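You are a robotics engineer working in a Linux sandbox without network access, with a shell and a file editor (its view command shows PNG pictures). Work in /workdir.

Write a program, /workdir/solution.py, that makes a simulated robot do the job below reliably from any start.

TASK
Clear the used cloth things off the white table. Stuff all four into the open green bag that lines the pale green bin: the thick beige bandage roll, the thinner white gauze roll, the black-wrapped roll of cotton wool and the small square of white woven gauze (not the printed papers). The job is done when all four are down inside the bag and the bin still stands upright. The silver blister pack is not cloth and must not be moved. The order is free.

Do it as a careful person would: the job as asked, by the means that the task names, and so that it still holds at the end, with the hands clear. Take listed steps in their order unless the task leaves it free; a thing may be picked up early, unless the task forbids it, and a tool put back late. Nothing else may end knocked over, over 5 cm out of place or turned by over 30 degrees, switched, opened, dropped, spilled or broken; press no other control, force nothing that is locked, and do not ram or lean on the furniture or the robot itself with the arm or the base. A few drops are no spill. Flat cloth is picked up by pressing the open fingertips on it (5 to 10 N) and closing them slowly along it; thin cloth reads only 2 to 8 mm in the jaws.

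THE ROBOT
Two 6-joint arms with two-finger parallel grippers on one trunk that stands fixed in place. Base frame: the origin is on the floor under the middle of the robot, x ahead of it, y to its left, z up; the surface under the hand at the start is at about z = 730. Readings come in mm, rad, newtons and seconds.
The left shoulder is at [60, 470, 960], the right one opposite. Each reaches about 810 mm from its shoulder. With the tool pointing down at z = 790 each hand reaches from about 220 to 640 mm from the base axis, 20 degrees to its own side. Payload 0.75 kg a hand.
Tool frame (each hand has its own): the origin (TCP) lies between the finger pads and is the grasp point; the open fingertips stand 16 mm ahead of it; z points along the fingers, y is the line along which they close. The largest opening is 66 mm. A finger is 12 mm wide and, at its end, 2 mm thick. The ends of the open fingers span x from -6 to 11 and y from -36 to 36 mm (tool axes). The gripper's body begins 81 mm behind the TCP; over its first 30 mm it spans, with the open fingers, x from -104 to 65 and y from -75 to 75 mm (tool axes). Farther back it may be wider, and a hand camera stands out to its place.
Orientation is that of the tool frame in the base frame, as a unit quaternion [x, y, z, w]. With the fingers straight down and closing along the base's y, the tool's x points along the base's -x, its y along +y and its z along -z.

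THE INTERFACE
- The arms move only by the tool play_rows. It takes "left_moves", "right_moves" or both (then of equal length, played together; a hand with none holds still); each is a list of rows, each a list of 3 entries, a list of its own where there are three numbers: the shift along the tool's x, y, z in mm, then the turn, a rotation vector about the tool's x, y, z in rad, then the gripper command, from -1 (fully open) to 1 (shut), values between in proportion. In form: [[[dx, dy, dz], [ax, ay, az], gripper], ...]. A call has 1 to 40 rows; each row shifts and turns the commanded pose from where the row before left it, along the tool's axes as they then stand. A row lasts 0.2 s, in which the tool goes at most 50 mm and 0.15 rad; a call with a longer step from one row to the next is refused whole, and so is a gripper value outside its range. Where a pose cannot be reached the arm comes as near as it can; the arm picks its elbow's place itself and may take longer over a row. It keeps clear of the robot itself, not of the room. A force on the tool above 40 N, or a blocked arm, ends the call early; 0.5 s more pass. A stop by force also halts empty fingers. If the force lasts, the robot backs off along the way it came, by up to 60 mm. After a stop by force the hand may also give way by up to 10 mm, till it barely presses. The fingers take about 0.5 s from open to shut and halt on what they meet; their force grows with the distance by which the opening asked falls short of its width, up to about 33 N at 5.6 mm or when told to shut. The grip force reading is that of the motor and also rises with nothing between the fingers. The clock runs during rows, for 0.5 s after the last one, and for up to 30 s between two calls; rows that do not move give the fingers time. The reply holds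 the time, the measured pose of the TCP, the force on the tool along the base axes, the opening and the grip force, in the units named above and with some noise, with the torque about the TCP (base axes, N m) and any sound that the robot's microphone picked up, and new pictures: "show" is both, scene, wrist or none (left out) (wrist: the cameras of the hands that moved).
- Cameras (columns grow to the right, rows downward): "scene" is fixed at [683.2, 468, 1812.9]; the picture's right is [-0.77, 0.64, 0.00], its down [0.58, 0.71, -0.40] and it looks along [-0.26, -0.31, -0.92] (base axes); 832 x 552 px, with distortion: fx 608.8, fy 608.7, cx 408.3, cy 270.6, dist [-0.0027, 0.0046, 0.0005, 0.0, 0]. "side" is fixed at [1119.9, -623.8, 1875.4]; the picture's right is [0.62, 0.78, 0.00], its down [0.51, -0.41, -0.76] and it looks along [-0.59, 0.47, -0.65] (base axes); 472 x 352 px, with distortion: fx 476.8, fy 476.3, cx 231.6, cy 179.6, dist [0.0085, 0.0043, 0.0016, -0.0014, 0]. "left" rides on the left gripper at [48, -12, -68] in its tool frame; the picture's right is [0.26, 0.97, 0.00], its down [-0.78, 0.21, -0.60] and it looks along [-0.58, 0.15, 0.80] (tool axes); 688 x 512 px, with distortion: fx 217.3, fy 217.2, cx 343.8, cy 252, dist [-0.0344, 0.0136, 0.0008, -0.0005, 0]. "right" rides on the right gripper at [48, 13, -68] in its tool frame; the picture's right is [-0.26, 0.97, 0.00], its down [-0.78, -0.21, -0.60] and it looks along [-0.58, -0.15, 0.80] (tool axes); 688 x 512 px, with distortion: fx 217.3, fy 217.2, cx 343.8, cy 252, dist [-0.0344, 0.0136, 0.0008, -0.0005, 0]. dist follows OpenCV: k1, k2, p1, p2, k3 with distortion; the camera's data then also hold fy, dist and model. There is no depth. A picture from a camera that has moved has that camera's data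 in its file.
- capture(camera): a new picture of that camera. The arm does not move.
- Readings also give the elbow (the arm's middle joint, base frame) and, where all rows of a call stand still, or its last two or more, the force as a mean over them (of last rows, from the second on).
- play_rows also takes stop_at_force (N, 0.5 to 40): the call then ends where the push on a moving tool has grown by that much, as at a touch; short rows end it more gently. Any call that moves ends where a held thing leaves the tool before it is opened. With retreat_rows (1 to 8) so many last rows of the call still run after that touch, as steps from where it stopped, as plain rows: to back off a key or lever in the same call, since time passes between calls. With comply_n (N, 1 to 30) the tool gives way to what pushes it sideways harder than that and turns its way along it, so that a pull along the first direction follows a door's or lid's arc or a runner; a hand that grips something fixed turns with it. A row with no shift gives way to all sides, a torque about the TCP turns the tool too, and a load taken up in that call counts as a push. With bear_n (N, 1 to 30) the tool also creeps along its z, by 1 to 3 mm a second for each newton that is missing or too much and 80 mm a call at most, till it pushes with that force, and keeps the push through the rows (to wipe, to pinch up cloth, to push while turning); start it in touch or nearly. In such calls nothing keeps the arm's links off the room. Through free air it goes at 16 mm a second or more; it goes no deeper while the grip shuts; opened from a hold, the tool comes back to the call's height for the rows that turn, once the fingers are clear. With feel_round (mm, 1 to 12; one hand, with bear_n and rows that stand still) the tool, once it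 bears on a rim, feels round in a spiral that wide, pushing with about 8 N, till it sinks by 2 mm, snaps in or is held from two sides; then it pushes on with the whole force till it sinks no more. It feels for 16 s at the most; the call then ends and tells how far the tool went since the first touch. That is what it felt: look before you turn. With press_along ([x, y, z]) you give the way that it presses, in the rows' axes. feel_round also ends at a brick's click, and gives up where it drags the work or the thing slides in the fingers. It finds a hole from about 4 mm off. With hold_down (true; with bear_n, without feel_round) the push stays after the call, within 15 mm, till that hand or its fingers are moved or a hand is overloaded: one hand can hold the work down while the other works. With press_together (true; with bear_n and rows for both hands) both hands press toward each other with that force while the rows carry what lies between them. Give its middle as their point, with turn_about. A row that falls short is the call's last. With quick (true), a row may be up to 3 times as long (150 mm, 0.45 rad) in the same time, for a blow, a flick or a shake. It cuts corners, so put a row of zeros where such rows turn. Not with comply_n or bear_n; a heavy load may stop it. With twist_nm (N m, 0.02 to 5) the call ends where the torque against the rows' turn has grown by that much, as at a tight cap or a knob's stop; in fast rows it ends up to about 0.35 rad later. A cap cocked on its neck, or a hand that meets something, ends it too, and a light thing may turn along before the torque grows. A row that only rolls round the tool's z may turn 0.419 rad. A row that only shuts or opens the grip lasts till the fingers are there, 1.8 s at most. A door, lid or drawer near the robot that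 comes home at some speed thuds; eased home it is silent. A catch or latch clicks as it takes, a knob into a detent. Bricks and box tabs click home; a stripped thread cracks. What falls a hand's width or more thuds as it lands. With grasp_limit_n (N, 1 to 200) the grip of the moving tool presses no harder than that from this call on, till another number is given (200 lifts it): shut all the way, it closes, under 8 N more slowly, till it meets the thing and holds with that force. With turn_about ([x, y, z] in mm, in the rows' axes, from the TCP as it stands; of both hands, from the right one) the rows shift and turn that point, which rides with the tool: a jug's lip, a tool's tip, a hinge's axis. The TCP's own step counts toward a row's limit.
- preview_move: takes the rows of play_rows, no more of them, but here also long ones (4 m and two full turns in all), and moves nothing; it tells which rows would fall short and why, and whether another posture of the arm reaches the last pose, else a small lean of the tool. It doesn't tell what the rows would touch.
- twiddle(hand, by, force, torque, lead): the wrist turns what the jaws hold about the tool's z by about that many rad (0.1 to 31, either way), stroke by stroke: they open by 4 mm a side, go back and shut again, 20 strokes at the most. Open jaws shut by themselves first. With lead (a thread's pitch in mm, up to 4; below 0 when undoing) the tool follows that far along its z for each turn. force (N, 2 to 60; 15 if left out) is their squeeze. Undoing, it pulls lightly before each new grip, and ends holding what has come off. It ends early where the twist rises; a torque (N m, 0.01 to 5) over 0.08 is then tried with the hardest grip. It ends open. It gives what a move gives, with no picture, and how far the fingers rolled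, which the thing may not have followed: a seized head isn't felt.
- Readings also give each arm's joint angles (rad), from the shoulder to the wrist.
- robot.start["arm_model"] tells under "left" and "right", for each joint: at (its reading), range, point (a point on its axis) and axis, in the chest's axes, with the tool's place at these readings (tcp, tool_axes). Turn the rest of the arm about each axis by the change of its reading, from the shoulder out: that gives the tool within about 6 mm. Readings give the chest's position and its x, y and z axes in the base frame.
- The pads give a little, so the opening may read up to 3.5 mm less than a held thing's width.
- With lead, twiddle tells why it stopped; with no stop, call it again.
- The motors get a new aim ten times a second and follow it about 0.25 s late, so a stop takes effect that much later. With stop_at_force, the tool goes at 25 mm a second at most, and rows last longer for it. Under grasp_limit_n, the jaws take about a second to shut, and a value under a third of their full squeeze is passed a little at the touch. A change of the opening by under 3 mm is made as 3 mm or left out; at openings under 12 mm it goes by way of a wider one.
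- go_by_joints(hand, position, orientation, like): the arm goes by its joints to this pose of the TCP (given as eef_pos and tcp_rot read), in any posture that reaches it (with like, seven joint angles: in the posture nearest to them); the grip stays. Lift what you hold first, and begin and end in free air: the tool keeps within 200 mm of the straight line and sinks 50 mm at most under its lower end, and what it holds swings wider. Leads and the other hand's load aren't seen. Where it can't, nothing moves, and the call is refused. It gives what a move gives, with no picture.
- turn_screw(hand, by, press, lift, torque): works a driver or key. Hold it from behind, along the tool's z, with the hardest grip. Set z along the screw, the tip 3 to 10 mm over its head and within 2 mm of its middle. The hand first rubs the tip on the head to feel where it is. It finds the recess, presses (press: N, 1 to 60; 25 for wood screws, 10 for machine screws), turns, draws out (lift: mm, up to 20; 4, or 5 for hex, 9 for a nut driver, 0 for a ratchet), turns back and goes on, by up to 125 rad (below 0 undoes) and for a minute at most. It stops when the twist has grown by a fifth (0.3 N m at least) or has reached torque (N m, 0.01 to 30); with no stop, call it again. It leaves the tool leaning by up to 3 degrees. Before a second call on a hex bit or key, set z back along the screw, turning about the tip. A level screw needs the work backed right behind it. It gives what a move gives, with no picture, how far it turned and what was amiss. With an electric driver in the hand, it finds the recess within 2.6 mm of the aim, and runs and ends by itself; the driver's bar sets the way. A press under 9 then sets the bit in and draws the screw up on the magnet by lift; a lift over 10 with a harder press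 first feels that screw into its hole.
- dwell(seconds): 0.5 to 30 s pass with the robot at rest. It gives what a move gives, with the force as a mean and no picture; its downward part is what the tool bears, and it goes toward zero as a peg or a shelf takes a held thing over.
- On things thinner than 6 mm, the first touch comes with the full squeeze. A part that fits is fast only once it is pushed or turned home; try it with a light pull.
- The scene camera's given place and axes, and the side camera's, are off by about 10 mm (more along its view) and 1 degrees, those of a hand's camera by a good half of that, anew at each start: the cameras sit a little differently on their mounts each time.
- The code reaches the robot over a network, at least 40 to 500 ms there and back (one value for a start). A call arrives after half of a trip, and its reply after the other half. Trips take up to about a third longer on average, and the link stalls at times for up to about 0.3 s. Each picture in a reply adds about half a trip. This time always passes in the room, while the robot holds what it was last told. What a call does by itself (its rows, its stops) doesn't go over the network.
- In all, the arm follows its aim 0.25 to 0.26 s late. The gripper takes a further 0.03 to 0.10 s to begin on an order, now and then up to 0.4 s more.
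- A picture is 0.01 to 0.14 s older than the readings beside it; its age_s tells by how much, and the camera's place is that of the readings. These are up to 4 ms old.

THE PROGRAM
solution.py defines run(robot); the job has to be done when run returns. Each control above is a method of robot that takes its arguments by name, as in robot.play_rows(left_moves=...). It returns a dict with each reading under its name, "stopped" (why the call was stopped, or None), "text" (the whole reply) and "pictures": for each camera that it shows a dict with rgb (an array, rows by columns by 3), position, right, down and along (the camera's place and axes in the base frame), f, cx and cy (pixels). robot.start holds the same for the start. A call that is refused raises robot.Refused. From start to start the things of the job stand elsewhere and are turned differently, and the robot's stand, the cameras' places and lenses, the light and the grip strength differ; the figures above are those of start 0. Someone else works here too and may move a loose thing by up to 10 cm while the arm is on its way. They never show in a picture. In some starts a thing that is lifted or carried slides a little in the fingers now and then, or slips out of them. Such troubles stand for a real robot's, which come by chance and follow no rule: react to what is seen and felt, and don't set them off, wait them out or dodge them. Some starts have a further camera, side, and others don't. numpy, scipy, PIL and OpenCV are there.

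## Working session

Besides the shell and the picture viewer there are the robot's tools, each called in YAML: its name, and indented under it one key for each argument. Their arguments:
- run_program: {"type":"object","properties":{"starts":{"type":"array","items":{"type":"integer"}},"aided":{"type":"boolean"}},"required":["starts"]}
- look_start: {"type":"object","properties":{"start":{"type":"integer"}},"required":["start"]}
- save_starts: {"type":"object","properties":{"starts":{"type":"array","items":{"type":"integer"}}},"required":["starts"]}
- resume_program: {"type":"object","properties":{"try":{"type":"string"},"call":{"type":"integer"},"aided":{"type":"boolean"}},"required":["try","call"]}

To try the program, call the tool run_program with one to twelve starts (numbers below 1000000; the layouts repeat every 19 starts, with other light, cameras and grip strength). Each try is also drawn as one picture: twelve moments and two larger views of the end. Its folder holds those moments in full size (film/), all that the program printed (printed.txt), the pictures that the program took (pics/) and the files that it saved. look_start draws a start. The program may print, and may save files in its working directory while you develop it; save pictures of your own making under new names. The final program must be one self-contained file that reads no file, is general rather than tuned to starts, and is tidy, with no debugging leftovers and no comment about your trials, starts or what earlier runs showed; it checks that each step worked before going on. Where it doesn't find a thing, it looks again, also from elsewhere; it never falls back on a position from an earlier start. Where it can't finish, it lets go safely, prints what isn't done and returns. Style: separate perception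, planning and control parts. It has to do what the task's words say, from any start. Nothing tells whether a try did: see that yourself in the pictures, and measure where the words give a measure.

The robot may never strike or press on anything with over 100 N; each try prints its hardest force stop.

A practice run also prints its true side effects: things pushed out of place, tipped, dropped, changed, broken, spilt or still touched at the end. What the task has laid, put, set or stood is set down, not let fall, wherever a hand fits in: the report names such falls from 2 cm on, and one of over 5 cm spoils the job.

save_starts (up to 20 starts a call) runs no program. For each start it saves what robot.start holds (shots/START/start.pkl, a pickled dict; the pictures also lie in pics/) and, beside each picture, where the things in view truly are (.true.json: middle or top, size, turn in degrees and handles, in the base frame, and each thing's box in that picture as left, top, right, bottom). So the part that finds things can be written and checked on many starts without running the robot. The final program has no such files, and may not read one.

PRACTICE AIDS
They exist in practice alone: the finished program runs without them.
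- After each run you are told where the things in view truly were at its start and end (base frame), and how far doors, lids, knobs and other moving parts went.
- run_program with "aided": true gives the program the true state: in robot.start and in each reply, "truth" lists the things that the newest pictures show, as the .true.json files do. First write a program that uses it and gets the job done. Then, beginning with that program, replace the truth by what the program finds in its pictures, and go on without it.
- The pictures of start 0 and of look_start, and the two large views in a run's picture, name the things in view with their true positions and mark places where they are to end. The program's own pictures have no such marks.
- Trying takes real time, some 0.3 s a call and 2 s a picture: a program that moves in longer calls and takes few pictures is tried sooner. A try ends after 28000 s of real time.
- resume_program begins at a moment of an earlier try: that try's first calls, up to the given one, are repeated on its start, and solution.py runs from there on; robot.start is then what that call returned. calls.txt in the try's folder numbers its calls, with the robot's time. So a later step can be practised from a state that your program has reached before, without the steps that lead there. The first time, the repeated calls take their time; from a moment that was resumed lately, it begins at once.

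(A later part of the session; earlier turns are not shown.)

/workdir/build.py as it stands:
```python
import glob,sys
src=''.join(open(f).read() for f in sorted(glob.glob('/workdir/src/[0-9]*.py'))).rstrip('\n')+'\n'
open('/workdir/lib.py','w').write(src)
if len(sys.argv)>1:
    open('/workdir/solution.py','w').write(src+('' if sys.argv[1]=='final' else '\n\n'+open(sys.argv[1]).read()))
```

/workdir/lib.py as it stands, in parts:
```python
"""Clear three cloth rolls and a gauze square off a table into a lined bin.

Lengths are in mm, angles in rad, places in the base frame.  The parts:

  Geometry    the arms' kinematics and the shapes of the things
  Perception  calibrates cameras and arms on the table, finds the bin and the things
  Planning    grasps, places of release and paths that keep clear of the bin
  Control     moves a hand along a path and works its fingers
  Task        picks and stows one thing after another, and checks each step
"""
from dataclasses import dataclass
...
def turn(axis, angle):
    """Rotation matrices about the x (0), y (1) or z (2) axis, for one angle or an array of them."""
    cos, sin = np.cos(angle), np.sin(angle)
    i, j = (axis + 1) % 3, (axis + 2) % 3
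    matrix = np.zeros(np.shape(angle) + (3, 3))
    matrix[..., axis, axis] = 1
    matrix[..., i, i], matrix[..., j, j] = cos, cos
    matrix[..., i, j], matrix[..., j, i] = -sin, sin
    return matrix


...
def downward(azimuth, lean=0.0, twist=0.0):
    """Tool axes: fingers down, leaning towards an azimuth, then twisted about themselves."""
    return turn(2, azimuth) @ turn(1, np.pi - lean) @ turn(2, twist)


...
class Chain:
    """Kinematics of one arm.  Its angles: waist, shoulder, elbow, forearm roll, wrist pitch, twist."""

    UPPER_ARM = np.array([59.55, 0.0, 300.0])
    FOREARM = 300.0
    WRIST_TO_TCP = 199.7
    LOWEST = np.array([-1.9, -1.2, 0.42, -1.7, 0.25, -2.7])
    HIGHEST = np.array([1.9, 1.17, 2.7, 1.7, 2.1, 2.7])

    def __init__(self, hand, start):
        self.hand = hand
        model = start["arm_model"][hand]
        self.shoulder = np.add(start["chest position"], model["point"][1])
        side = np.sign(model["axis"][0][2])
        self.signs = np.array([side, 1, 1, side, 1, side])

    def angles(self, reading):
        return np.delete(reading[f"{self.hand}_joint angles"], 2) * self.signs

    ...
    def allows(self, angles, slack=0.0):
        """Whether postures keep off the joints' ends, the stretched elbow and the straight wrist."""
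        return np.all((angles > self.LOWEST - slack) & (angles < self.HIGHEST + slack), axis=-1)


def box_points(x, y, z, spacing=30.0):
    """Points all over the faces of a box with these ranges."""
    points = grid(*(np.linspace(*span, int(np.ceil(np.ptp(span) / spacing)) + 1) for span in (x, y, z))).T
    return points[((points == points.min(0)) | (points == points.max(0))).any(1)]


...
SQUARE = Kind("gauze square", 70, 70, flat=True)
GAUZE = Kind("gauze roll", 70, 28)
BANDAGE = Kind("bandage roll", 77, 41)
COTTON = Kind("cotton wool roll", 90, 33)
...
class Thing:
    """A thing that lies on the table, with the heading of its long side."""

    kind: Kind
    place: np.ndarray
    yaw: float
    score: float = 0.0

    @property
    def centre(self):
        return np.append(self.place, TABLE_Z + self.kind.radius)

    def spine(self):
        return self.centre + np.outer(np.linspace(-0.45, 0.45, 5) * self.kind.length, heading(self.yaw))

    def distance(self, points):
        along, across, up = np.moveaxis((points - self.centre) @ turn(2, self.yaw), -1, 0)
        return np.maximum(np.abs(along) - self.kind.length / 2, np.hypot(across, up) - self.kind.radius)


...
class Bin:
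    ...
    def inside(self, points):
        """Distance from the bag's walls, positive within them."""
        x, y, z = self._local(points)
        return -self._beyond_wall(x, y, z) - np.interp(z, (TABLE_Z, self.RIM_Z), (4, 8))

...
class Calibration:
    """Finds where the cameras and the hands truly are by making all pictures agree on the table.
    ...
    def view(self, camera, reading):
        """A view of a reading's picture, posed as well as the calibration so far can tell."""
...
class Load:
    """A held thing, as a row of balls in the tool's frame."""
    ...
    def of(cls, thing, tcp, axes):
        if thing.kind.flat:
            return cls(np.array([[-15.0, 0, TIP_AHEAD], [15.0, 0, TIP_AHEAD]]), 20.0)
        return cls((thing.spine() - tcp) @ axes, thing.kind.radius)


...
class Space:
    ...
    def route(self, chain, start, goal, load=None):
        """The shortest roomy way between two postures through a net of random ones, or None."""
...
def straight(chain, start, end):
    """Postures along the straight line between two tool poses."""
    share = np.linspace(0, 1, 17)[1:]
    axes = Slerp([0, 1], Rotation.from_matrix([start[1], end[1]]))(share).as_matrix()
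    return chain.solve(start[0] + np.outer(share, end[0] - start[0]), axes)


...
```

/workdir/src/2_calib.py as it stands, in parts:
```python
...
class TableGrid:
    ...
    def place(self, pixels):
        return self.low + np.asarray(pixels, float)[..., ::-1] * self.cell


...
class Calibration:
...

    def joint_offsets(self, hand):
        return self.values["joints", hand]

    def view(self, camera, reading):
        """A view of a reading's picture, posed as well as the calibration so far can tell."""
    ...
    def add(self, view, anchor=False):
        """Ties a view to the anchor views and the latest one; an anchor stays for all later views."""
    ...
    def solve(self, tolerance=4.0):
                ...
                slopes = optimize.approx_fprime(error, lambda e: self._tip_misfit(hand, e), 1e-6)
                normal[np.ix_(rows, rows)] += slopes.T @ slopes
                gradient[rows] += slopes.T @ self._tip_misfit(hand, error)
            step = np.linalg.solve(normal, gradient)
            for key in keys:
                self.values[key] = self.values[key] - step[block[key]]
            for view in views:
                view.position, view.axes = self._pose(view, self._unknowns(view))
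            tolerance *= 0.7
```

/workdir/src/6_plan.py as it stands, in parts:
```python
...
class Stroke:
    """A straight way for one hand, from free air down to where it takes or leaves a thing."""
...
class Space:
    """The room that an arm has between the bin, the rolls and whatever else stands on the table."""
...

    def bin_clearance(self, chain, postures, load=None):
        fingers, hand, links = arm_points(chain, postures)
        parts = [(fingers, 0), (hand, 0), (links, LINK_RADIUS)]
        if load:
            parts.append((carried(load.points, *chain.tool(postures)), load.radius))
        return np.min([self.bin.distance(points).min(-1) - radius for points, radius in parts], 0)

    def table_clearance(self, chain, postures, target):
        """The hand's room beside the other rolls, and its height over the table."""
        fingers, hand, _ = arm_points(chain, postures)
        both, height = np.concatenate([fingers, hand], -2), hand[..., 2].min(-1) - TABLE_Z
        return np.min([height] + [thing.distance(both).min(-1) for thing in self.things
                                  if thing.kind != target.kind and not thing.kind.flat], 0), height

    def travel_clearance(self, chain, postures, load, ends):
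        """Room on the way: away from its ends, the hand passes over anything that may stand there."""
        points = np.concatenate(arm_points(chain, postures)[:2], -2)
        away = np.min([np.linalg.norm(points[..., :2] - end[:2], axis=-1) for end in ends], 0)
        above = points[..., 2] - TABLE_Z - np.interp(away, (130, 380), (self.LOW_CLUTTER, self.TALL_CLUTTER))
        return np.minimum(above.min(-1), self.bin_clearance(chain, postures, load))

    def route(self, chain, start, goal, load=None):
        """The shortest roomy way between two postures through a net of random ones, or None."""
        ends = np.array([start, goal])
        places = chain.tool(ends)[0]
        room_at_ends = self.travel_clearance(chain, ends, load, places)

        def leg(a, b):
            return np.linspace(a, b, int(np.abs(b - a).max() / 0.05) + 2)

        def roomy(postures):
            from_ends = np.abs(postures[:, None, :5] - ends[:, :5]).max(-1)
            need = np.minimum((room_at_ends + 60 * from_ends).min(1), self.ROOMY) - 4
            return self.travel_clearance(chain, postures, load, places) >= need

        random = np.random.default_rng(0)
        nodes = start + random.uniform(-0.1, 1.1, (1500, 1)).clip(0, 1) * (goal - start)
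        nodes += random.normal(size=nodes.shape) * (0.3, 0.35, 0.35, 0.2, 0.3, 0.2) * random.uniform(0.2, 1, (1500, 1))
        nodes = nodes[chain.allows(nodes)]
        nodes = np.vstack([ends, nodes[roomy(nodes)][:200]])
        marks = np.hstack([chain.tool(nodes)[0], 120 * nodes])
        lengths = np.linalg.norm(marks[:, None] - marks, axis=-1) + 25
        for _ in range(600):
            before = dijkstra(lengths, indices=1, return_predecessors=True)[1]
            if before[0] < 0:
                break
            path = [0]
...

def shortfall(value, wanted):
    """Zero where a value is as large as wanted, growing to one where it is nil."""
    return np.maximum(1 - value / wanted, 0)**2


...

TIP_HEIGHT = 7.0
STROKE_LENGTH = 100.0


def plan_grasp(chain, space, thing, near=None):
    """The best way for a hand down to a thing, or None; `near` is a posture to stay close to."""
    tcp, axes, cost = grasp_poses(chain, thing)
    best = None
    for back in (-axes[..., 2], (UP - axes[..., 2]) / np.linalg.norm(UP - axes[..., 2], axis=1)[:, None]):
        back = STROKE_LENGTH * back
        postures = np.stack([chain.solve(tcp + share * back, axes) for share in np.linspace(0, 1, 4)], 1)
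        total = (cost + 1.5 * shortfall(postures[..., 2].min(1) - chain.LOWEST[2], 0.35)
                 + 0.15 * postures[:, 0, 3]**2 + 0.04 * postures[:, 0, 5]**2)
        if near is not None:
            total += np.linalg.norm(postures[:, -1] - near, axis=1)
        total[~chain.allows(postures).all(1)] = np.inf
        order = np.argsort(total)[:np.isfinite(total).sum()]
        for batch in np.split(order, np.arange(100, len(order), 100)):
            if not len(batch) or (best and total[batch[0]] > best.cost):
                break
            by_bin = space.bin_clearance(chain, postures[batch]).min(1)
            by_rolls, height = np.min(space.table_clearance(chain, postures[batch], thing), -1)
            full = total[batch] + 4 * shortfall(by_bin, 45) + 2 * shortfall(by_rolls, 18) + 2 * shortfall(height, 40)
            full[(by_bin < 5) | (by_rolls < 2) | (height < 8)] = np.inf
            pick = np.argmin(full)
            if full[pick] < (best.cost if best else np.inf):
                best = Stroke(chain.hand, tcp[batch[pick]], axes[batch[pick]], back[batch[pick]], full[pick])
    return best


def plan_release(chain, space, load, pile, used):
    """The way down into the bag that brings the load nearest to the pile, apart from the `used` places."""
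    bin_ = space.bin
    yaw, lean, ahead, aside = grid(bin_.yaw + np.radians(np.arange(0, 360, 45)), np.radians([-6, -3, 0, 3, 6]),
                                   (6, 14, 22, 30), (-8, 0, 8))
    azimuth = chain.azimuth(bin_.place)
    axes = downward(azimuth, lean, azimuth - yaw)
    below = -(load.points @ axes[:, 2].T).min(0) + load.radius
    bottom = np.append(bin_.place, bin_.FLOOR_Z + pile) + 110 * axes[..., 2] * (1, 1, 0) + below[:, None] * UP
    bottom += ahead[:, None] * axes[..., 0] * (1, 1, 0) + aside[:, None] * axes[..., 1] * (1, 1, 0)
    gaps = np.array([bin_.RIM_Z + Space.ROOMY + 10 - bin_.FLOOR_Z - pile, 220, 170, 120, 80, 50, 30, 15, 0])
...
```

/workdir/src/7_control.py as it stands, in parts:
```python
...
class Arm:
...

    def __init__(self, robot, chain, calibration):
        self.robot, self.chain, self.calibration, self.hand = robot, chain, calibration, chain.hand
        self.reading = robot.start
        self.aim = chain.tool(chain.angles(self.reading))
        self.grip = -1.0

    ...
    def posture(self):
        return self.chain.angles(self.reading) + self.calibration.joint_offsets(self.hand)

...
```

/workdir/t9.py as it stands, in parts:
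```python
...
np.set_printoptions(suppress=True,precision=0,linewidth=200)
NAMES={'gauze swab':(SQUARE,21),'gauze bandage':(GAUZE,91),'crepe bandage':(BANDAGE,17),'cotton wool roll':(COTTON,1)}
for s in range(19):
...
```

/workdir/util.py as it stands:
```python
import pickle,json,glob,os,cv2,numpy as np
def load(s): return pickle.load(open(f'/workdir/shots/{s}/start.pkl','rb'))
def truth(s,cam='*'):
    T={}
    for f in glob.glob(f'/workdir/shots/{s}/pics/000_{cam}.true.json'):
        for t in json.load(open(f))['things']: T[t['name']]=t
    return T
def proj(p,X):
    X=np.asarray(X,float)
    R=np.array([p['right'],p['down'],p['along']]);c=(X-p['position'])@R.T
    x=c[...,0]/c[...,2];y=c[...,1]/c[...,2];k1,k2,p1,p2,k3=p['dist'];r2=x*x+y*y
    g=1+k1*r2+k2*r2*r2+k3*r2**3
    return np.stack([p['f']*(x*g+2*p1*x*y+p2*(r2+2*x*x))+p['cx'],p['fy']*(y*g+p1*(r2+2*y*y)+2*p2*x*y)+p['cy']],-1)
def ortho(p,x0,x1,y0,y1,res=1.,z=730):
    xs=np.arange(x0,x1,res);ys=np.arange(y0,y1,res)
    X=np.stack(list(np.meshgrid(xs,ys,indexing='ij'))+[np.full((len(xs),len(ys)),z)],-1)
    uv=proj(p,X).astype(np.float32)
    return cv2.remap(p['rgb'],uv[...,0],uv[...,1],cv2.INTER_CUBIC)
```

View /workdir/v/a.png

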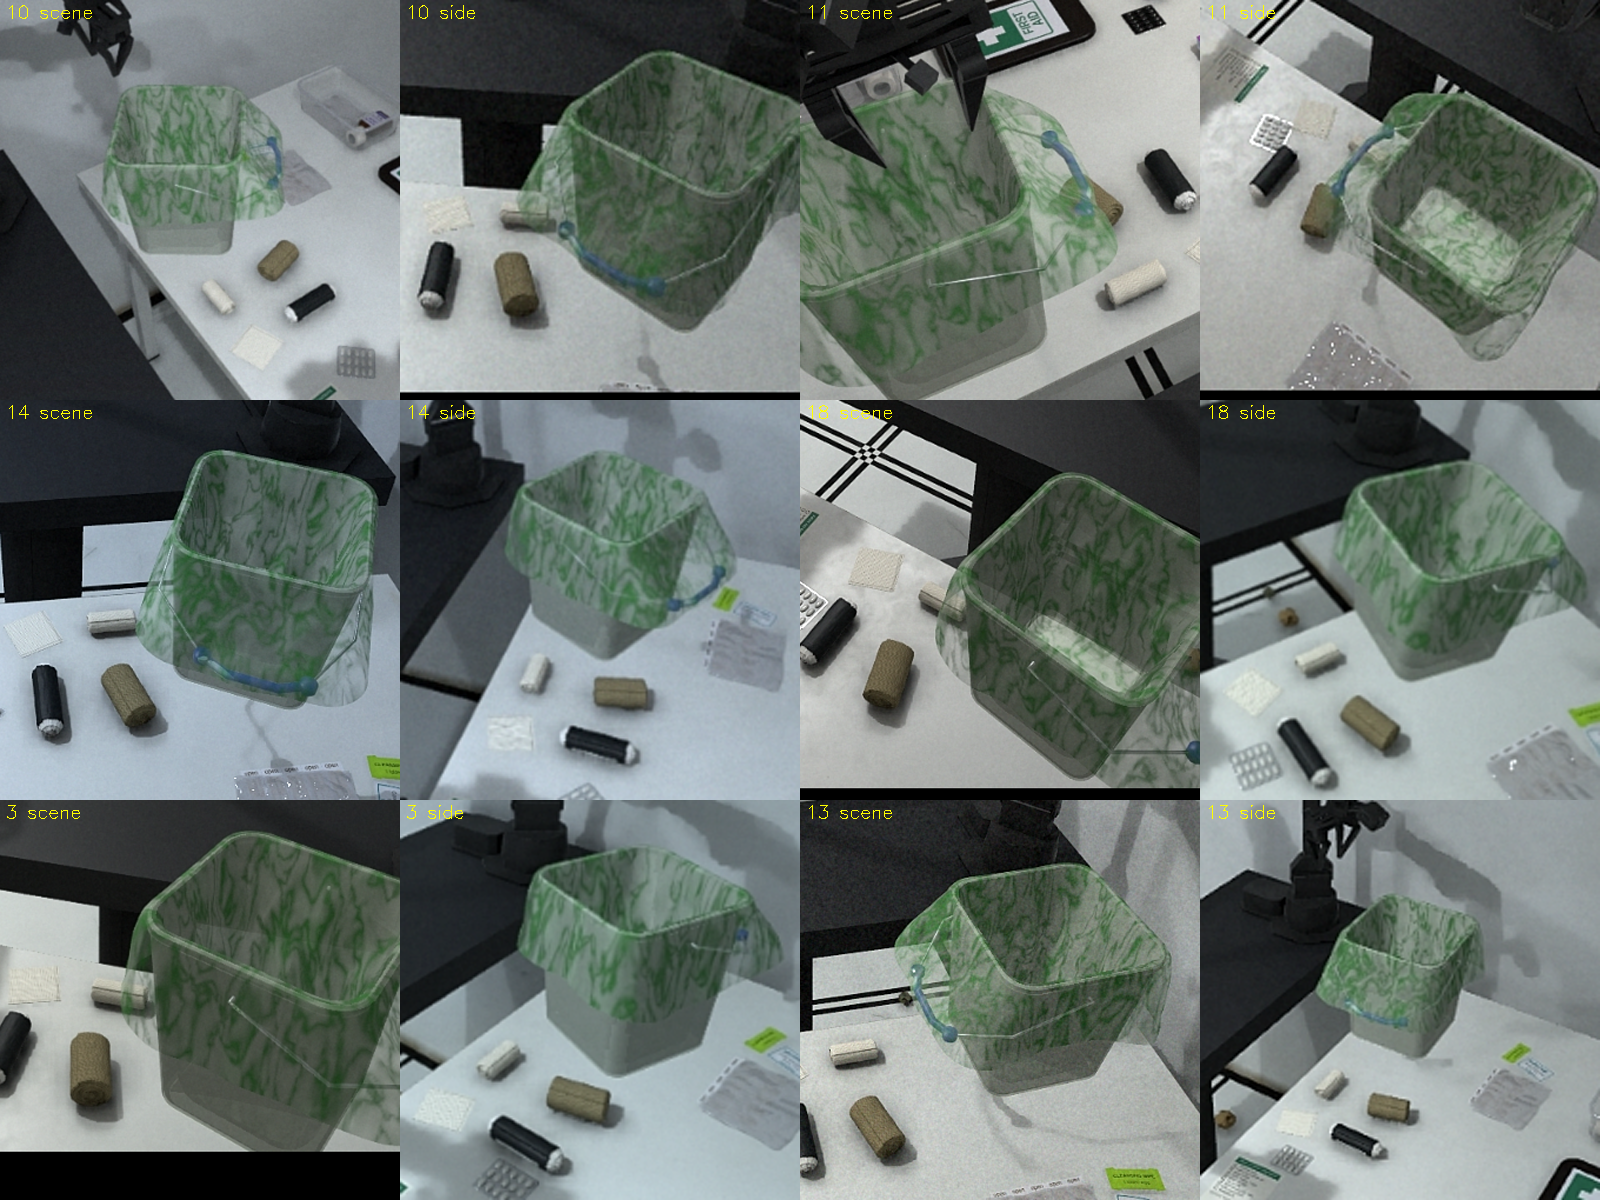

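```bash
cd /workdir && cat > src/1_geometry.py <<'EOF'
"""Clear three cloth rolls and a gauze square off a table into a lined bin.

Lengths are in mm, angles in rad, places in the base frame.  The parts:

  Geometry    the arms' kinematics and the shapes of the things
  Perception  calibrates cameras and arms on the table, finds the bin and the things
  Planning    grasps, places of release and paths that keep clear of the bin
  Control     moves a hand along a path and works its fingers
  Task        picks and stows one thing after another, and checks each step
"""
from dataclasses import dataclass
from itertools import product

import cv2
import numpy as np
from scipy import optimize, sparse
from scipy.sparse.csgraph import dijkstra
from scipy.spatial.transform import Rotation, Slerp

# ======================================================================== Geometry

HANDS = ("left", "right")
TABLE_Z = 730.0
UP = np.array([0.0, 0.0, 1.0])
FULL_OPENING = 66.0
TIP_AHEAD = 16.0


def rotation(vector):
    return Rotation.from_rotvec(vector).as_matrix()


def rotation_vector(matrix):
    return Rotation.from_matrix(matrix).as_rotvec()


def turn(axis, angle):
    """Rotation matrices about the x (0), y (1) or z (2) axis, for one angle or an array of them."""
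    cos, sin = np.cos(angle), np.sin(angle)
    i, j = (axis + 1) % 3, (axis + 2) % 3
    matrix = np.zeros(np.shape(angle) + (3, 3))
    matrix[..., axis, axis] = 1
    matrix[..., i, i], matrix[..., j, j] = cos, cos
    matrix[..., i, j], matrix[..., j, i] = -sin, sin
    return matrix


def heading(angle):
    return turn(2, angle)[..., 0]


def unit(vectors):
    return vectors / np.linalg.norm(vectors, axis=-1, keepdims=True)


def downward(azimuth, lean=0.0, twist=0.0):
    """Tool axes: fingers down, leaning towards an azimuth, then twisted about themselves."""
    return turn(2, azimuth) @ turn(1, np.pi - lean) @ turn(2, twist)


def placed(points, origin, axes):
    """Points of a moving frame in the base frame, for one pose or an array of them."""
    return origin[..., None, :] + points @ np.swapaxes(axes, -1, -2)


def grid(*axes):
    """Every combination of the given values, one to a row."""
    return np.array(list(product(*axes)), float)


def shortfall(value, wanted):
    """Zero where a value is as large as wanted, growing to one where it is nil."""
    return np.maximum(1 - value / wanted, 0)**2


def minimise(cost, low, high, first=1500, brood=300, rounds=8):
    """Evolutionary search within bounds; `cost` rates an array of rows.  Gives the best row and its cost."""
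    random = np.random.default_rng(0)
    low, high = np.asarray(low, float), np.asarray(high, float)
    rows = random.uniform(low, high, (first, len(low)))
    costs = cost(rows)
    for spread, kept in zip(np.geomspace(0.15, 0.01, rounds), np.geomspace(40, 4, rounds)):
        best = np.argsort(costs)[:int(kept)]
        young = rows[random.choice(best, brood)] + random.normal(size=(brood, len(low))) * spread * (high - low)
        young = young.clip(low, high)
        rows, costs = np.vstack([rows[best], young]), np.append(costs[best], cost(young))
    return rows[np.argmin(costs)], costs.min()


class Chain:
    """Kinematics of one arm.  Its angles: waist, shoulder, elbow, forearm roll, wrist pitch, twist.

    A posture holds the true angles, which differ from the readings by `offsets`.
    """

    UPPER_ARM = np.array([59.55, 0.0, 300.0])
    FOREARM = 300.0
    WRIST_TO_TCP = 199.7
    LOWEST = np.array([-1.9, -1.2, 0.36, -1.9, 0.25, -2.8])
    HIGHEST = np.array([1.9, 1.17, 2.7, 1.9, 2.1, 2.8])

    def __init__(self, hand, start):
        self.hand = hand
        model = start["arm_model"][hand]
        self.shoulder = np.add(start["chest position"], model["point"][1])
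        side = np.sign(model["axis"][0][2])
        self.signs = np.array([side, 1, 1, side, 1, side])
        self.offsets = np.zeros(6)

    def angles(self, reading):
        return np.delete(reading[f"{self.hand}_joint angles"], 2) * self.signs

    def azimuth(self, point):
        return np.arctan2(point[1] - self.shoulder[1], point[0] - self.shoulder[0])

    def links(self, angles):
        """Elbow, TCP and the tool's axes, for one posture or an array of them."""
        q = np.moveaxis(angles, -1, 0)
        upper = turn(2, q[0]) @ turn(1, q[1])
        fore = upper @ turn(1, q[2])
        axes = fore @ turn(2, q[3]) @ turn(1, q[4]) @ turn(2, q[5])
        elbow = self.shoulder + upper @ self.UPPER_ARM
        return elbow, elbow + self.FOREARM * fore[..., 2] + self.WRIST_TO_TCP * axes[..., 2], axes

    def tool(self, angles):
        return self.links(angles)[1:]

    def solve(self, tcp, axes):
        """The elbow-up postures for these tool poses; beyond reach, the elbow comes out overstretched."""
        wrist = tcp - self.WRIST_TO_TCP * axes[..., 2] - self.shoulder
        upper, crook = np.linalg.norm(self.UPPER_ARM), np.arctan2(self.UPPER_ARM[0], self.UPPER_ARM[2])
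        span = np.linalg.norm(wrist, axis=-1)
        cosine = (span**2 - upper**2 - self.FOREARM**2) / (2 * upper * self.FOREARM)
        bend = np.arccos(np.clip(cosine, -1, 1)) - np.maximum(cosine - 1, 0)
        waist = np.arctan2(wrist[..., 1], wrist[..., 0])
        shoulder = (np.arccos(wrist[..., 2] / span) - crook
                    - np.arctan2(self.FOREARM * np.sin(bend), upper + self.FOREARM * np.cos(bend)))
        elbow = bend + crook
        rest = np.swapaxes(turn(2, waist) @ turn(1, shoulder + elbow), -1, -2) @ axes
        return np.stack([waist, shoulder, elbow, np.arctan2(rest[..., 1, 2], rest[..., 0, 2]),
                         np.arccos(np.clip(rest[..., 2, 2], -1, 1)),
                         np.arctan2(rest[..., 2, 1], -rest[..., 2, 0])], -1)

    def margin(self, postures):
        """How far postures keep off the joints' ends, the stretched elbow and the straight wrist."""
        readings = postures - self.offsets
        return np.minimum(readings - self.LOWEST, self.HIGHEST - readings).min(-1)


def box_points(x, y, z, spacing=38.0):
    """Points all over the faces of a box with these ranges."""
    points = grid(*(np.linspace(*span, int(np.ceil(np.ptp(span) / spacing)) + 1) for span in (x, y, z)))
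    return points[((points == points.min(0)) | (points == points.max(0))).any(1)]


FINGER_POINTS = np.concatenate([np.linspace(tip, root, 4) * (1, side, 1) for side in (-1, 1) for tip, root in (
    ((-6, 36, TIP_AHEAD), (-22, 60, -60)), ((11, 36, TIP_AHEAD), (26, 60, -60)))])
JAW_POINTS = grid((-8, 12), (-33, 33), (-40, -25, -10, 3, TIP_AHEAD))
HAND_POINTS = np.vstack([
    box_points((-25, 30), (-75, 75), (-108, -70)),                                      # the fingers' rail
    box_points((-108, -55), (-27, 27), (-138, -88)),                                    # the block on its back
    [(x, y, z) for x, z in ((57, -62), (67, -80), (55, -95)) for y in (-25, 25)]])      # the camera
LINK_RADII = np.concatenate([np.full(4, 42.0), np.full(9, 30.0), np.full(3, 36.0)])


def arm_points(chain, postures):
    """Points on the fingers and on the hand, and the middles of balls of LINK_RADII along the links."""
    elbow, tcp, axes = chain.links(postures)
    wrist, palm = (tcp - back * axes[..., 2] for back in (chain.WRIST_TO_TCP, 135))
    links = [a + share * (b - a) for a, b, count in ((chain.shoulder, elbow, 4), (elbow, wrist, 10), (wrist, palm, 2))
             for share in np.linspace(0, 1, count + 1)[1:]]
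    return placed(FINGER_POINTS, tcp, axes), placed(HAND_POINTS, tcp, axes), np.stack(links, -2)


@dataclass(frozen=True)
class Kind:
    name: str
    length: float
    width: float
    flat: bool = False

    @property
    def radius(self):
        return 1.0 if self.flat else self.width / 2


SQUARE = Kind("gauze square", 70, 70, flat=True)
GAUZE = Kind("gauze roll", 70, 28)
BANDAGE = Kind("bandage roll", 77, 41)
COTTON = Kind("cotton wool roll", 90, 33)
KINDS = SQUARE, GAUZE, BANDAGE, COTTON


@dataclass
class Thing:
    """A thing that lies on the table, with the heading of its long side."""

    kind: Kind
    place: np.ndarray
    yaw: float
    score: float = 0.0

    @property
    def centre(self):
        return np.append(self.place, TABLE_Z + self.kind.radius)

    def spine(self):
        return self.centre + np.outer(np.linspace(-0.45, 0.45, 5) * self.kind.length, heading(self.yaw))

    def distance(self, points):
        along, across, up = np.moveaxis((points - self.centre) @ turn(2, self.yaw), -1, 0)
        return np.maximum(np.abs(along) - self.kind.length / 2, np.hypot(across, up) - self.kind.radius)


def rounded_box_distance(x, y, half_x, half_y, corner):
    x, y = np.abs(x) - half_x + corner, np.abs(y) - half_y + corner
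    return np.hypot(np.maximum(x, 0), np.maximum(y, 0)) + np.minimum(np.maximum(x, y), 0) - corner


@dataclass
class Bin:
    """The tapering square bin; its handle hangs towards `yaw`, under the bag's loose skirt."""

    place: np.ndarray
    yaw: float

    FLOOR_Z, HEM_Z, PIVOT_Z, RIM_Z = TABLE_Z + np.array([6, 120, 222, 262])
    FOOT_HALF, RIM_HALF, SKIRT_HALF, CORNER = 93.0, 117.0, 132.0, 33.0
    HANDLE_REACH, HANDLE_SLOPE = 183.0, 0.383
    SKIRT_GIVE = 15.0

    def _local(self, points):
        x, y = points[..., 0] - self.place[0], points[..., 1] - self.place[1]
        cos, sin = np.cos(self.yaw), np.sin(self.yaw)
        return cos * x + sin * y, np.abs(cos * y - sin * x), points[..., 2]

    def _wall(self, x, y, z):
        half = np.interp(z, (TABLE_Z, self.RIM_Z), (self.FOOT_HALF, self.RIM_HALF))
        return rounded_box_distance(x, y, half, half, self.CORNER)

    def _skirt(self, x, y, z):
        drop = np.interp(z, (self.HEM_Z + 35, self.RIM_Z), (1, 0))
        half = self.RIM_HALF + drop * (self.SKIRT_HALF - self.RIM_HALF)
        bulge = drop * (self.HANDLE_REACH + 5 - self.SKIRT_HALF) / 2
        return np.maximum(rounded_box_distance(x - bulge, y, half + bulge, half, self.CORNER + 25 * drop),
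                          self.HEM_Z - z)

    def _handle(self, x, y, z):
        return np.max([-x, x - self.HANDLE_REACH - 6, y - self.RIM_HALF - 4, 0.735 * x + 0.678 * y - 171,
                       0.93 * np.abs(z - self.PIVOT_Z + self.HANDLE_SLOPE * x) - 9], 0)

    def outside(self, points):
        """Distance from the bin and its skirt, taken as one block."""
        local = self._local(points)
        return np.maximum(np.minimum(self._wall(*local), self._skirt(*local)), local[2] - self.RIM_Z)

    def inside(self, points):
        """Distance from the bag's walls, positive within them."""
        local = self._local(points)
        return -self._wall(*local) - np.interp(local[2], (TABLE_Z, self.RIM_Z), (4, 8))

    def distance(self, points):
        """Distance from whatever of the bin does not give way."""
        local = self._local(points)
        block = np.min([self._wall(*local), self._skirt(*local) + self.SKIRT_GIVE, self._handle(*local)], 0)
        return np.max([block, local[2] - self.RIM_Z, self.inside(points)], 0)

EOF
python3 - <<'EOF'
s=open('/workdir/src/2_calib.py').read()
s=s.replace('''    def joint_offsets(self, hand):
        return self.values["joints", hand]

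''','')
s=s.replace('''            tolerance *= 0.7
''','''            tolerance *= 0.7
        for hand, chain in self.chains.items():
            chain.offsets = self.values["joints", hand]
''')
open('/workdir/src/2_calib.py','w').write(s)
s=open('/workdir/src/6_plan.py').read()
a=s.index("    def bin_clearance");b=s.index("    def route")
s=s[:a]+'''    def bin_clearance(self, chain, postures, load=None):
        fingers, hand, links = arm_points(chain, postures)
        parts = [(fingers, 0), (hand, 0), (links, LINK_RADII)]
        if load:
            parts.append((placed(load.points, *chain.tool(postures)), load.radius))
        return np.min([(self.bin.distance(points) - radius).min(-1) for points, radius in parts], 0)

    def table_clearance(self, chain, postures, kind):
        """The hand's room beside the rolls of other kinds, and its height over the table."""
        fingers, hand, _ = arm_points(chain, postures)
        both, height = np.concatenate([fingers, hand], -2), hand[..., 2].min(-1) - TABLE_Z
        return np.min([height + 20] + [thing.distance(both).min(-1) for thing in self.things
                                       if thing.kind != kind and not thing.kind.flat], 0), height

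    def travel_clearance(self, chain, postures, load, ends):
        """Room on the way: away from its ends, the hand passes over anything that may stand there."""
        points = np.concatenate(arm_points(chain, postures)[:2], -2)
        away = np.min([np.linalg.norm(points[..., :2] - end[:2], axis=-1) for end in ends], 0)
        above = points[..., 2] - TABLE_Z - np.interp(away, (130, 380), (self.LOW_CLUTTER, self.TALL_CLUTTER))
        return np.minimum(above.min(-1), self.bin_clearance(chain, postures, load))

'''+s[b:]
s=s.replace("nodes = nodes[chain.allows(nodes)]","nodes = nodes[chain.margin(nodes) > 0]")
a=s.index("def shortfall")
s=s[:a]+'''TIP_HEIGHT = 7.0
STROKE_LENGTH = 100.0
UNFIT = 100.0


def unfit(*reserves):
    """A prohibitive cost wherever one of the reserves is negative, sloping towards where none is."""
    lack = sum(np.maximum(-reserve, 0) for reserve in reserves)
    return np.where(lack > 0, UNFIT + lack, 0)


def pinch_poses(thing, rows):
    """Poses with both fingertips on a flat thing, and how awkward they are."""
    yaw, lean = rows.T
    axes = downward(yaw, lean)
    tcp = thing.centre - axes @ (2.5, 0, TIP_AHEAD) + 8.5 * np.abs(np.sin(lean))[:, None] * UP
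    return tcp, axes, 3 * lean**2


def grip_poses(thing, rows):
    """Poses with the open fingers on both sides of a roll, and how awkward they are."""
    way, lean, tilt, skew, slide, extra = rows.T
    upright = turn(2, thing.yaw + np.pi * np.round(way) + skew) @ turn(0, tilt)
    axes = upright @ turn(1, np.pi - lean)
    tcp = thing.centre + np.outer(slide * thing.kind.length, heading(thing.yaw))
    rise = np.maximum(TABLE_Z + TIP_HEIGHT - placed(FINGER_POINTS, tcp, axes)[..., 2].min(1), 0) / np.cos(tilt) + extra
    tcp += rise[:, None] * upright[..., 2]
    bite = TIP_AHEAD * np.cos(lean) + 6 * np.abs(np.sin(lean)) - rise
    leeway = thing.distance(placed(JAW_POINTS, tcp, axes)).min(1)
    return tcp, axes, (1.2 * lean**2 + 5 * tilt**2 + 3 * skew**2 + 10 * slide**2 + 3 * shortfall(bite, 10)
                       + 3 * shortfall(leeway, 12) + unfit(bite - 2, leeway - 3))


def plan_grasp(chain, space, thing, near=None):
    """The best way for a hand down to a thing, or None; `near` is a posture to stay close to."""
    if thing.kind.flat:
        poses, low, high = pinch_poses, (-np.pi, -0.7), (np.pi, 0.7)
    else:
        poses, low, high = grip_poses, (0, -1.08, -0.38, -0.6, -0.33, 0), (1, 1.08, 0.38, 0.6, 0.33, 8)

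    def strokes(rows):
        tcp, axes, cost = poses(thing, rows[:, 1:])
        return tcp, axes, STROKE_LENGTH * unit(rows[:, :1] * UP - axes[..., 2]), cost + 0.2 * np.abs(rows[:, 0])

    def rate(rows):
        tcp, axes, back, cost = strokes(rows)
        postures = np.stack([chain.solve(tcp + share * back, axes) for share in (0, 0.3, 0.65, 1)], 1)
        margin = chain.margin(postures).min(1)
        cost += (shortfall(margin.clip(0), 0.2) + 0.12 * postures[:, 0, 3]**2 + 0.04 * postures[:, 0, 5]**2
                 + unfit(100 * margin))
        if near is not None:
            cost += np.linalg.norm(postures[:, -1] - near, axis=1)
        fit = cost < UNFIT
        by_bin = space.bin_clearance(chain, postures[fit]).min(1)
        by_rolls, height = np.min(space.table_clearance(chain, postures[fit], thing.kind), -1)
        cost[fit] += (4 * shortfall(by_bin, 45) + 2 * shortfall(by_rolls, 18) + 2 * shortfall(height, 40)
                      + unfit(by_bin - 3, by_rolls - 2, height - 8))
        cost[~fit] += 50
        return cost

    best, cost = minimise(rate, (-0.2, *low), (1.5, *high), first=12000, rounds=10)
    return Stroke(chain.hand, *(part[0] for part in strokes(best[None])[:3]), cost) if cost < UNFIT else None


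def plan_release(chain, space, load, pile, used):
    """The way down into the bag that brings the load nearest to the pile, apart from the `used` places."""
    bin_ = space.bin
    top = bin_.RIM_Z + Space.ROOMY + 10

    def strokes(rows):
        yaw, lean, tilt, x, y, gap = rows.T
        axes = turn(2, chain.azimuth(bin_.place)) @ turn(0, tilt) @ downward(0 * yaw, lean, yaw)
        below = load.radius - (load.points @ axes[:, 2].T).min(0)
        bottom = bin_.FLOOR_Z + pile + gap
        tcp = np.column_stack([bin_.place[0] + x, bin_.place[1] + y, bottom + below])
        return tcp, axes, np.outer(top - bottom, UP)

    def rate(rows):
        tcp, axes, back = strokes(rows)
        postures = np.stack([chain.solve(tcp + share * back, axes) for share in (0, 0.2, 0.5, 1)], 1)
        room = space.bin_clearance(chain, postures, load).min(1)
        crowding = sum(shortfall(np.linalg.norm(tcp[:, :2] - place[:2], axis=1), 60) for place in used)
        return (6 * shortfall(room, 26) + rows[:, 5] / 40 + 0.06 * rows[:, 0]**2 + 0.5 * crowding
                + unfit(room - 6, 100 * chain.margin(postures).min(1)))

    best, cost = minimise(rate, (-2.6, -0.2, -0.2, -45, -45, 0), (2.6, 0.2, 0.2, 45, 45, 170), rounds=12)
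    return Stroke(chain.hand, *(part[0] for part in strokes(best[None])), cost) if cost < UNFIT else None
'''
open('/workdir/src/6_plan.py','w').write(s)
s=open('/workdir/src/7_control.py').read()
s=s.replace("self.calibration.joint_offsets(self.hand)","self.chain.offsets").replace("robot, chain, calibration):","robot, chain):").replace("self.robot, self.chain, self.calibration, self.hand = robot, chain, calibration, chain.hand","self.robot, self.chain, self.hand = robot, chain, chain.hand")
open('/workdir/src/7_control.py','w').write(s)
EOF
python3 build.py; OMP_NUM_THREADS=1 python3 t9.py
```

```text
0 gauze s 0.3(l17 c75) 0.0(l0 c142) | gauze r 0.3(l0 c58) 0.3(l1 c58) | bandage 0.4(l25 c40) 0.4(l25 c51) | cotton  2.2(l35 c63) 0.0(l0 c147) | rel z795 c17 42 t 4.7 0.3 1.2
1 gauze s 0.1(l12 c85) 0.0(l0 c118) | gauze r 0.3(l5 c49) 0.8(l26 c86) | bandage 0.5(l18 c35) 2.4(l42 c53) | cotton  1.5(l34 c68) 0.6(l26 c129) | rel z792 c16 22 t 4.3 0.4 2.4
2 gauze s 0.1(l11 c57) 0.0(l0 c125) | gauze r 0.3(l2 c51) 0.8(l27 c107) | bandage 0.6(l29 c37) 2.4(l42 c72) | cotton  1.5(l34 c43) 0.5(l24 c150) | rel z794 c16 20 t 4.2 0.3 1.4
3 gauze s 0.3(l17 c44) 0.0(l0 c101) | gauze r 1.0(l20 c35) 0.6(l9 c44) | bandage 2.7(l45 c22) 1.0(l34 c32) | cotton  2.9(l37 c32) 0.0(l0 c95) | rel z803 c17 21 t 5.1 0.4 2.1
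4 gauze s 0.1(l12 c98) 0.0(l0 c130) | gauze r 0.3(l2 c54) 0.8(l26 c99) | bandage 0.5(l30 c41) 2.4(l42 c78) | cotton  1.5(l34 c75) 0.5(l25 c158) | rel z794 c16 43 t 4.7 0.3 1.3
5 gauze s 0.0(l6 c79) 0.0(l0 c185) | gauze r 0.3(l1 c67) 0.7(l18 c138) | bandage 0.2(l16 c43) 1.3(l36 c108) | cotton  0.8(l29 c59) 0.2(l11 c178) | rel z786 c15 21 t 5.7 0.3 3.2
6 gauze s 0.4(l18 c122) 0.0(l3 c138) | gauze r 0.3(l2 c62) 1.2(l33 c117) | bandage 0.7(l27 c44) 7.3(l48 c107) | cotton  3.0(l40 c110) 1.1(l33 c168) | rel z793 c15 24 t 3.3 0.3 1.0
7 gauze s 0.4(l18 c76) 0.0(l3 c147) | gauze r 0.3(l2 c45) 1.2(l33 c116) | bandage 0.9(l35 c41) 7.5(l49 c96) | cotton  3.0(l41 c60) 1.1(l33 c162) | rel z794 c15 25 t 3.4 0.3 0.9
8 gauze s 0.1(l11 c52) 0.0(l0 c171) | gauze r 0.3(l3 c48) 0.8(l26 c141) | bandage 0.9(l35 c34) 2.4(l42 c112) | cotton  1.6(l35 c41) 0.5(l25 c171) | rel z796 c16 22 t 6.2 0.5 2.5
9 gauze s 0.1(l11 c93) 0.0(l0 c150) | gauze r 0.3(l2 c55) 0.8(l25 c98) | bandage 0.5(l30 c42) 2.4(l41 c107) | cotton  1.5(l34 c71) 0.5(l25 c182) | rel z791 c16 22 t 4.2 0.3 1.7
10 gauze s 0.2(l13 c44) 0.0(l0 c66) | gauze r 0.6(l21 c39) 0.8(l26 c45) | bandage 3.5(l38 c19) 3.8(l43 c24) | cotton  2.3(l37 c30) 0.5(l25 c60) | rel z800 c16 24 t 4.5 0.4 2.8
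11 gauze s 0.0(l2 c63) 0.0(l5 c45) | gauze r 1.9(l34 c30) 2.2(l37 c32) | bandage 4.6(l44 c10) - | cotton  0.7(l30 c43) 1.2(l33 c60) | rel z789 c16 23 t 6.0 0.5 2.6
12 gauze s 0.1(l11 c83) 0.0(l0 c159) | gauze r 0.3(l0 c64) 0.8(l25 c125) | bandage 0.3(l21 c41) 2.4(l42 c96) | cotton  1.5(l34 c70) 0.5(l25 c180) | rel z792 c16 28 t 5.3 0.3 1.9
13 gauze s 0.2(l13 c44) 0.0(l0 c96) | gauze r 0.6(l17 c36) 0.8(l26 c54) | bandage 1.9(l39 c24) 2.5(l42 c39) | cotton  2.4(l37 c30) 0.5(l25 c121) | rel z804 c17 34 t 4.6 0.5 2.4
14 gauze s 0.2(l13 c43) 0.0(l0 c73) | gauze r 1.0(l25 c37) 0.8(l26 c51) | bandage 3.4(l45 c20) 3.8(l39 c23) | cotton  2.5(l42 c31) 0.5(l25 c63) | rel z801 c16 19 t 4.5 0.3 1.3
15 gauze s 0.1(l11 c96) 0.0(l0 c153) | gauze r 0.3(l0 c61) 0.8(l26 c133) | bandage 0.4(l25 c42) 2.4(l42 c119) | cotton  1.5(l34 c78) 0.5(l25 c183) | rel z789 c15 22 t 5.1 0.3 1.6
16 gauze s 0.4(l18 c100) 0.0(l3 c142) | gauze r 0.3(l1 c66) 1.2(l33 c121) | bandage 0.8(l26 c38) 7.2(l48 c87) | cotton  3.0(l41 c75) 1.1(l33 c149) | rel z805 c17 22 t 3.1 0.3 1.7
17 gauze s 0.1(l11 c112) 0.0(l0 c194) | gauze r 0.3(l1 c89) 0.8(l26 c164) | bandage 0.2(l15 c43) 2.4(l41 c127) | cotton  1.5(l34 c88) 0.5(l26 c189) | rel z805 c17 23 t 4.1 0.3 2.4
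18 gauze s 0.5(l21 c42) 0.0(l3 c99) | gauze r 2.3(l27 c28) 1.2(l33 c72) | bandage 5.9(l52 c9) 6.2(l51 c52) | cotton  4.3(l48 c29) 1.1(l33 c112) | rel z800 c17 26 t 3.9 0.4 1.4
```

```bash
cd /workdir && cat > src/7_control.py <<'EOF'

# ======================================================================== Control

class Arm:
    """Moves one hand through true postures, allowing for the sag of its soft joints."""

    ROW_TURN = 0.11
    MOST_ROWS = 40
    PINCH_OPENING = 46.0
    PINCH_PRESS = 7.0

    def __init__(self, robot, chain):
        self.robot, self.chain, self.hand = robot, chain, chain.hand
        self.reading = robot.start
        self.aim = chain.tool(chain.angles(self.reading))
        self.grip = -1.0

    @property
    def posture(self):
        return self.chain.angles(self.reading) + self.chain.offsets

    @property
    def pose(self):
        return self.chain.tool(self.posture)

    @property
    def opening(self):
        return self.reading[f"{self.hand}_opening"]

    @property
    def sag(self):
        """What the joints fall short of their aim."""
        return self.chain.solve(*self.aim) - self.chain.angles(self.reading)

    def _play(self, rows, show="none", **options):
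        self.reading = self.robot.play_rows(**{f"{self.hand}_moves": rows}, show=show, **options)
        return self.reading["stopped"]

    def _still(self, count):
        return [[[0, 0, 0], [0, 0, 0], self.grip]] * count

    def _rows(self, postures, step):
        """Rows through the postures that begin and end slowly; the aim moves on to their end."""
        tcps, tools = self.chain.tool(postures - self.chain.offsets)
        tcps, tools = np.vstack([[self.aim[0]], tcps]), Rotation.from_matrix(np.vstack([[self.aim[1]], tools]))
        sizes = np.maximum(np.linalg.norm(np.diff(tcps, axis=0), axis=1) / step,
                           (tools[:-1].inv() * tools[1:]).magnitude() / self.ROW_TURN)
        along = np.append(0, np.cumsum(sizes + 1e-6))
        count = int(along[-1]) + 3
        pace = np.minimum(np.minimum(np.arange(1, count + 1), np.arange(count, 0, -1)), 3)
        marks = np.minimum(np.cumsum(pace) / pace.sum() * along[-1], along[-1])
        rows = []
        for tcp, axes in zip(np.column_stack([np.interp(marks, along, c) for c in tcps.T]),
                             Slerp(along, tools)(marks).as_matrix()):
            rows.append([((tcp - self.aim[0]) @ self.aim[1]).tolist(),
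                         rotation_vector(self.aim[1].T @ axes).tolist(), self.grip])
            self.aim = tcp, axes
        return rows

    def follow(self, postures, step=30.0, **options):
        """Plays a path at `step` a row at the most; gives the reason if it was stopped on the way."""
        rows = self._rows(postures, step)
        for first in range(0, len(rows), self.MOST_ROWS):
            stopped = self._play(rows[first:first + self.MOST_ROWS], **options)
            if stopped:
                self.aim = self.chain.tool(self.chain.angles(self.reading))
                return stopped
        return None

    def glide(self, tcp, axes, step=20.0, **options):
        """A straight move that keeps up the present allowance for sag."""
        return self.follow(straight(self.chain, self.pose, (tcp, axes)) + self.sag, step, **options)

    def set_opening(self, opening):
        self.grip = 1 - 2 * opening / FULL_OPENING
        self._play(self._still(4))

    def pinch(self):
        """Presses the fingertips on the table and draws them together slowly."""
        down = (-UP @ self.aim[1]).tolist()
        self._play(self._still(10), bear_n=self.PINCH_PRESS, press_along=down)
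        closing = [[[0, 0, 0], [0, 0, 0], grip] for grip in np.linspace(self.grip, 1, 16).tolist()]
        self.grip = 1.0
        self._play(closing + self._still(3), bear_n=self.PINCH_PRESS, press_along=down)

    def photograph(self, show):
        self._play(self._still(1), show)
        return self.reading
EOF
cat > p2.py <<'EOF'
import pickle
np.set_printoptions(suppress=True,precision=1,linewidth=200)
NAMES={'gauze swab':(SQUARE,21),'gauze bandage':(GAUZE,91),'crepe bandage':(BANDAGE,17),'cotton wool roll':(COTTON,1)}
def run(robot):
    st=robot.start
    T={t['name']:t for t in st['truth']}
    ch={h:Chain(h,st) for h in HANDS};cal=Calibration(ch)
    for c in st['pictures']: cal.add(cal.view(c,st),True)
    cal.solve(40)
    a=Arm(robot,ch['left']);c=a.chain;log=[('start',st)]
    play=a._play
    def rep(tag,p=None):
        r=a.reading
        print(tag,'t',r['clock'],'stop',r['stopped'],'pose',a.pose[0],'err',None if p is None else a.pose[0]-p,'aim-meas',a.aim[0]-r['left_eef_pos'],'sag',np.degrees(a.sag),'F',np.array(r['left_ft_force']),'open',r['left_opening'],r['left_grasp_force'])
    def look(an=None,show='wrist'):
        r=a.photograph(show);log.append(('left',r))
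        for t in r['truth']:T[t['name']]=t
        if an is not None: cal.add(cal.view('left',r),an);cal.solve(20 if an else 4)
    th=[Thing(k,np.array(T[n]['centre'][:2]),np.radians(y)) for n,(k,y) in NAMES.items()]
    sp=Space(Bin(np.array(T['waste bin']['centre'][:2]),np.radians(T['waste bin']['yaw'])),th)
    def go(p,R,ld=None): a.follow(sp.route(c,a.posture,c.solve(np.array(p,float),R),ld));rep('go',p)
    b=np.array(T['waste bin']['centre']);az=c.azimuth(b)
    go(b*[1,1,0]+[0,0,1120]-80*heading(az),downward(az,.3));look(True)
    go([330,80,1080],downward(-.96,.3));look(True)
    for trial in range(3):
        x=Thing(SQUARE,np.array(T['gauze swab']['centre'][:2]),0.3);print(T['gauze swab'])
        k=plan_grasp(c,sp,x)
        go(k.top,k.axes);look(False)
        a.set_opening(46)
        for s in (.5,.2,.06): a.glide(k.tcp+s*k.back,k.axes);rep('down',k.tcp+s*k.back)
        look()
        def spy(rows,show='none',**o):
            r=play(rows,show,**o);rep('  spy');return r
        a._play=spy;a.pinch();a._play=play;look();rep('pinched')
        a.aim=c.tool(c.angles(a.reading))
        a.follow(straight(c,a.pose,(k.top,k.axes)),15);rep('lifted',k.top);look(show='both');print(T['gauze swab'])
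        p,R=c.tool(c.solve(k.top+[0,0,30],k.axes)-c.offsets)
        r=robot.go_by_joints(hand='left',position=p.tolist(),orientation=Rotation.from_matrix(R).as_quat().tolist(),like=list(a.reading['left_joint angles']));a.reading=r;a.aim=(p,R);rep('joints',k.top+[0,0,30])
        if trial==2: break
        if trial==0: a.glide(k.tcp+[0,0,25],k.axes)
        else: a.glide(k.tcp+[30,30,250],k.axes)
        a.set_opening(66)
        go([330,80,1080],downward(-.96,.3));look(False,'both')
    ld=Load.of(x,k.tcp,k.axes);r=plan_release(c,sp,ld,0,[])
    go(r.top,r.axes,ld);look()
    for s in (.8,.5,.25): a.glide(r.tcp+s*r.back,r.axes);rep('in',r.tcp+s*r.back)
    a.glide(r.tcp,r.axes,stop_at_force=10);rep('in',r.tcp);look()
    a.set_opening(66);look()
    a.glide(r.tcp+.2*r.back,r.axes);rep('out',r.tcp+.2*r.back);a.glide(r.top,r.axes);rep('out',r.top);look(show='both')
    pickle.dump(log,open('log.pkl','wb'))
EOF
python3 build.py p2.py
```

```text
(no output)
```

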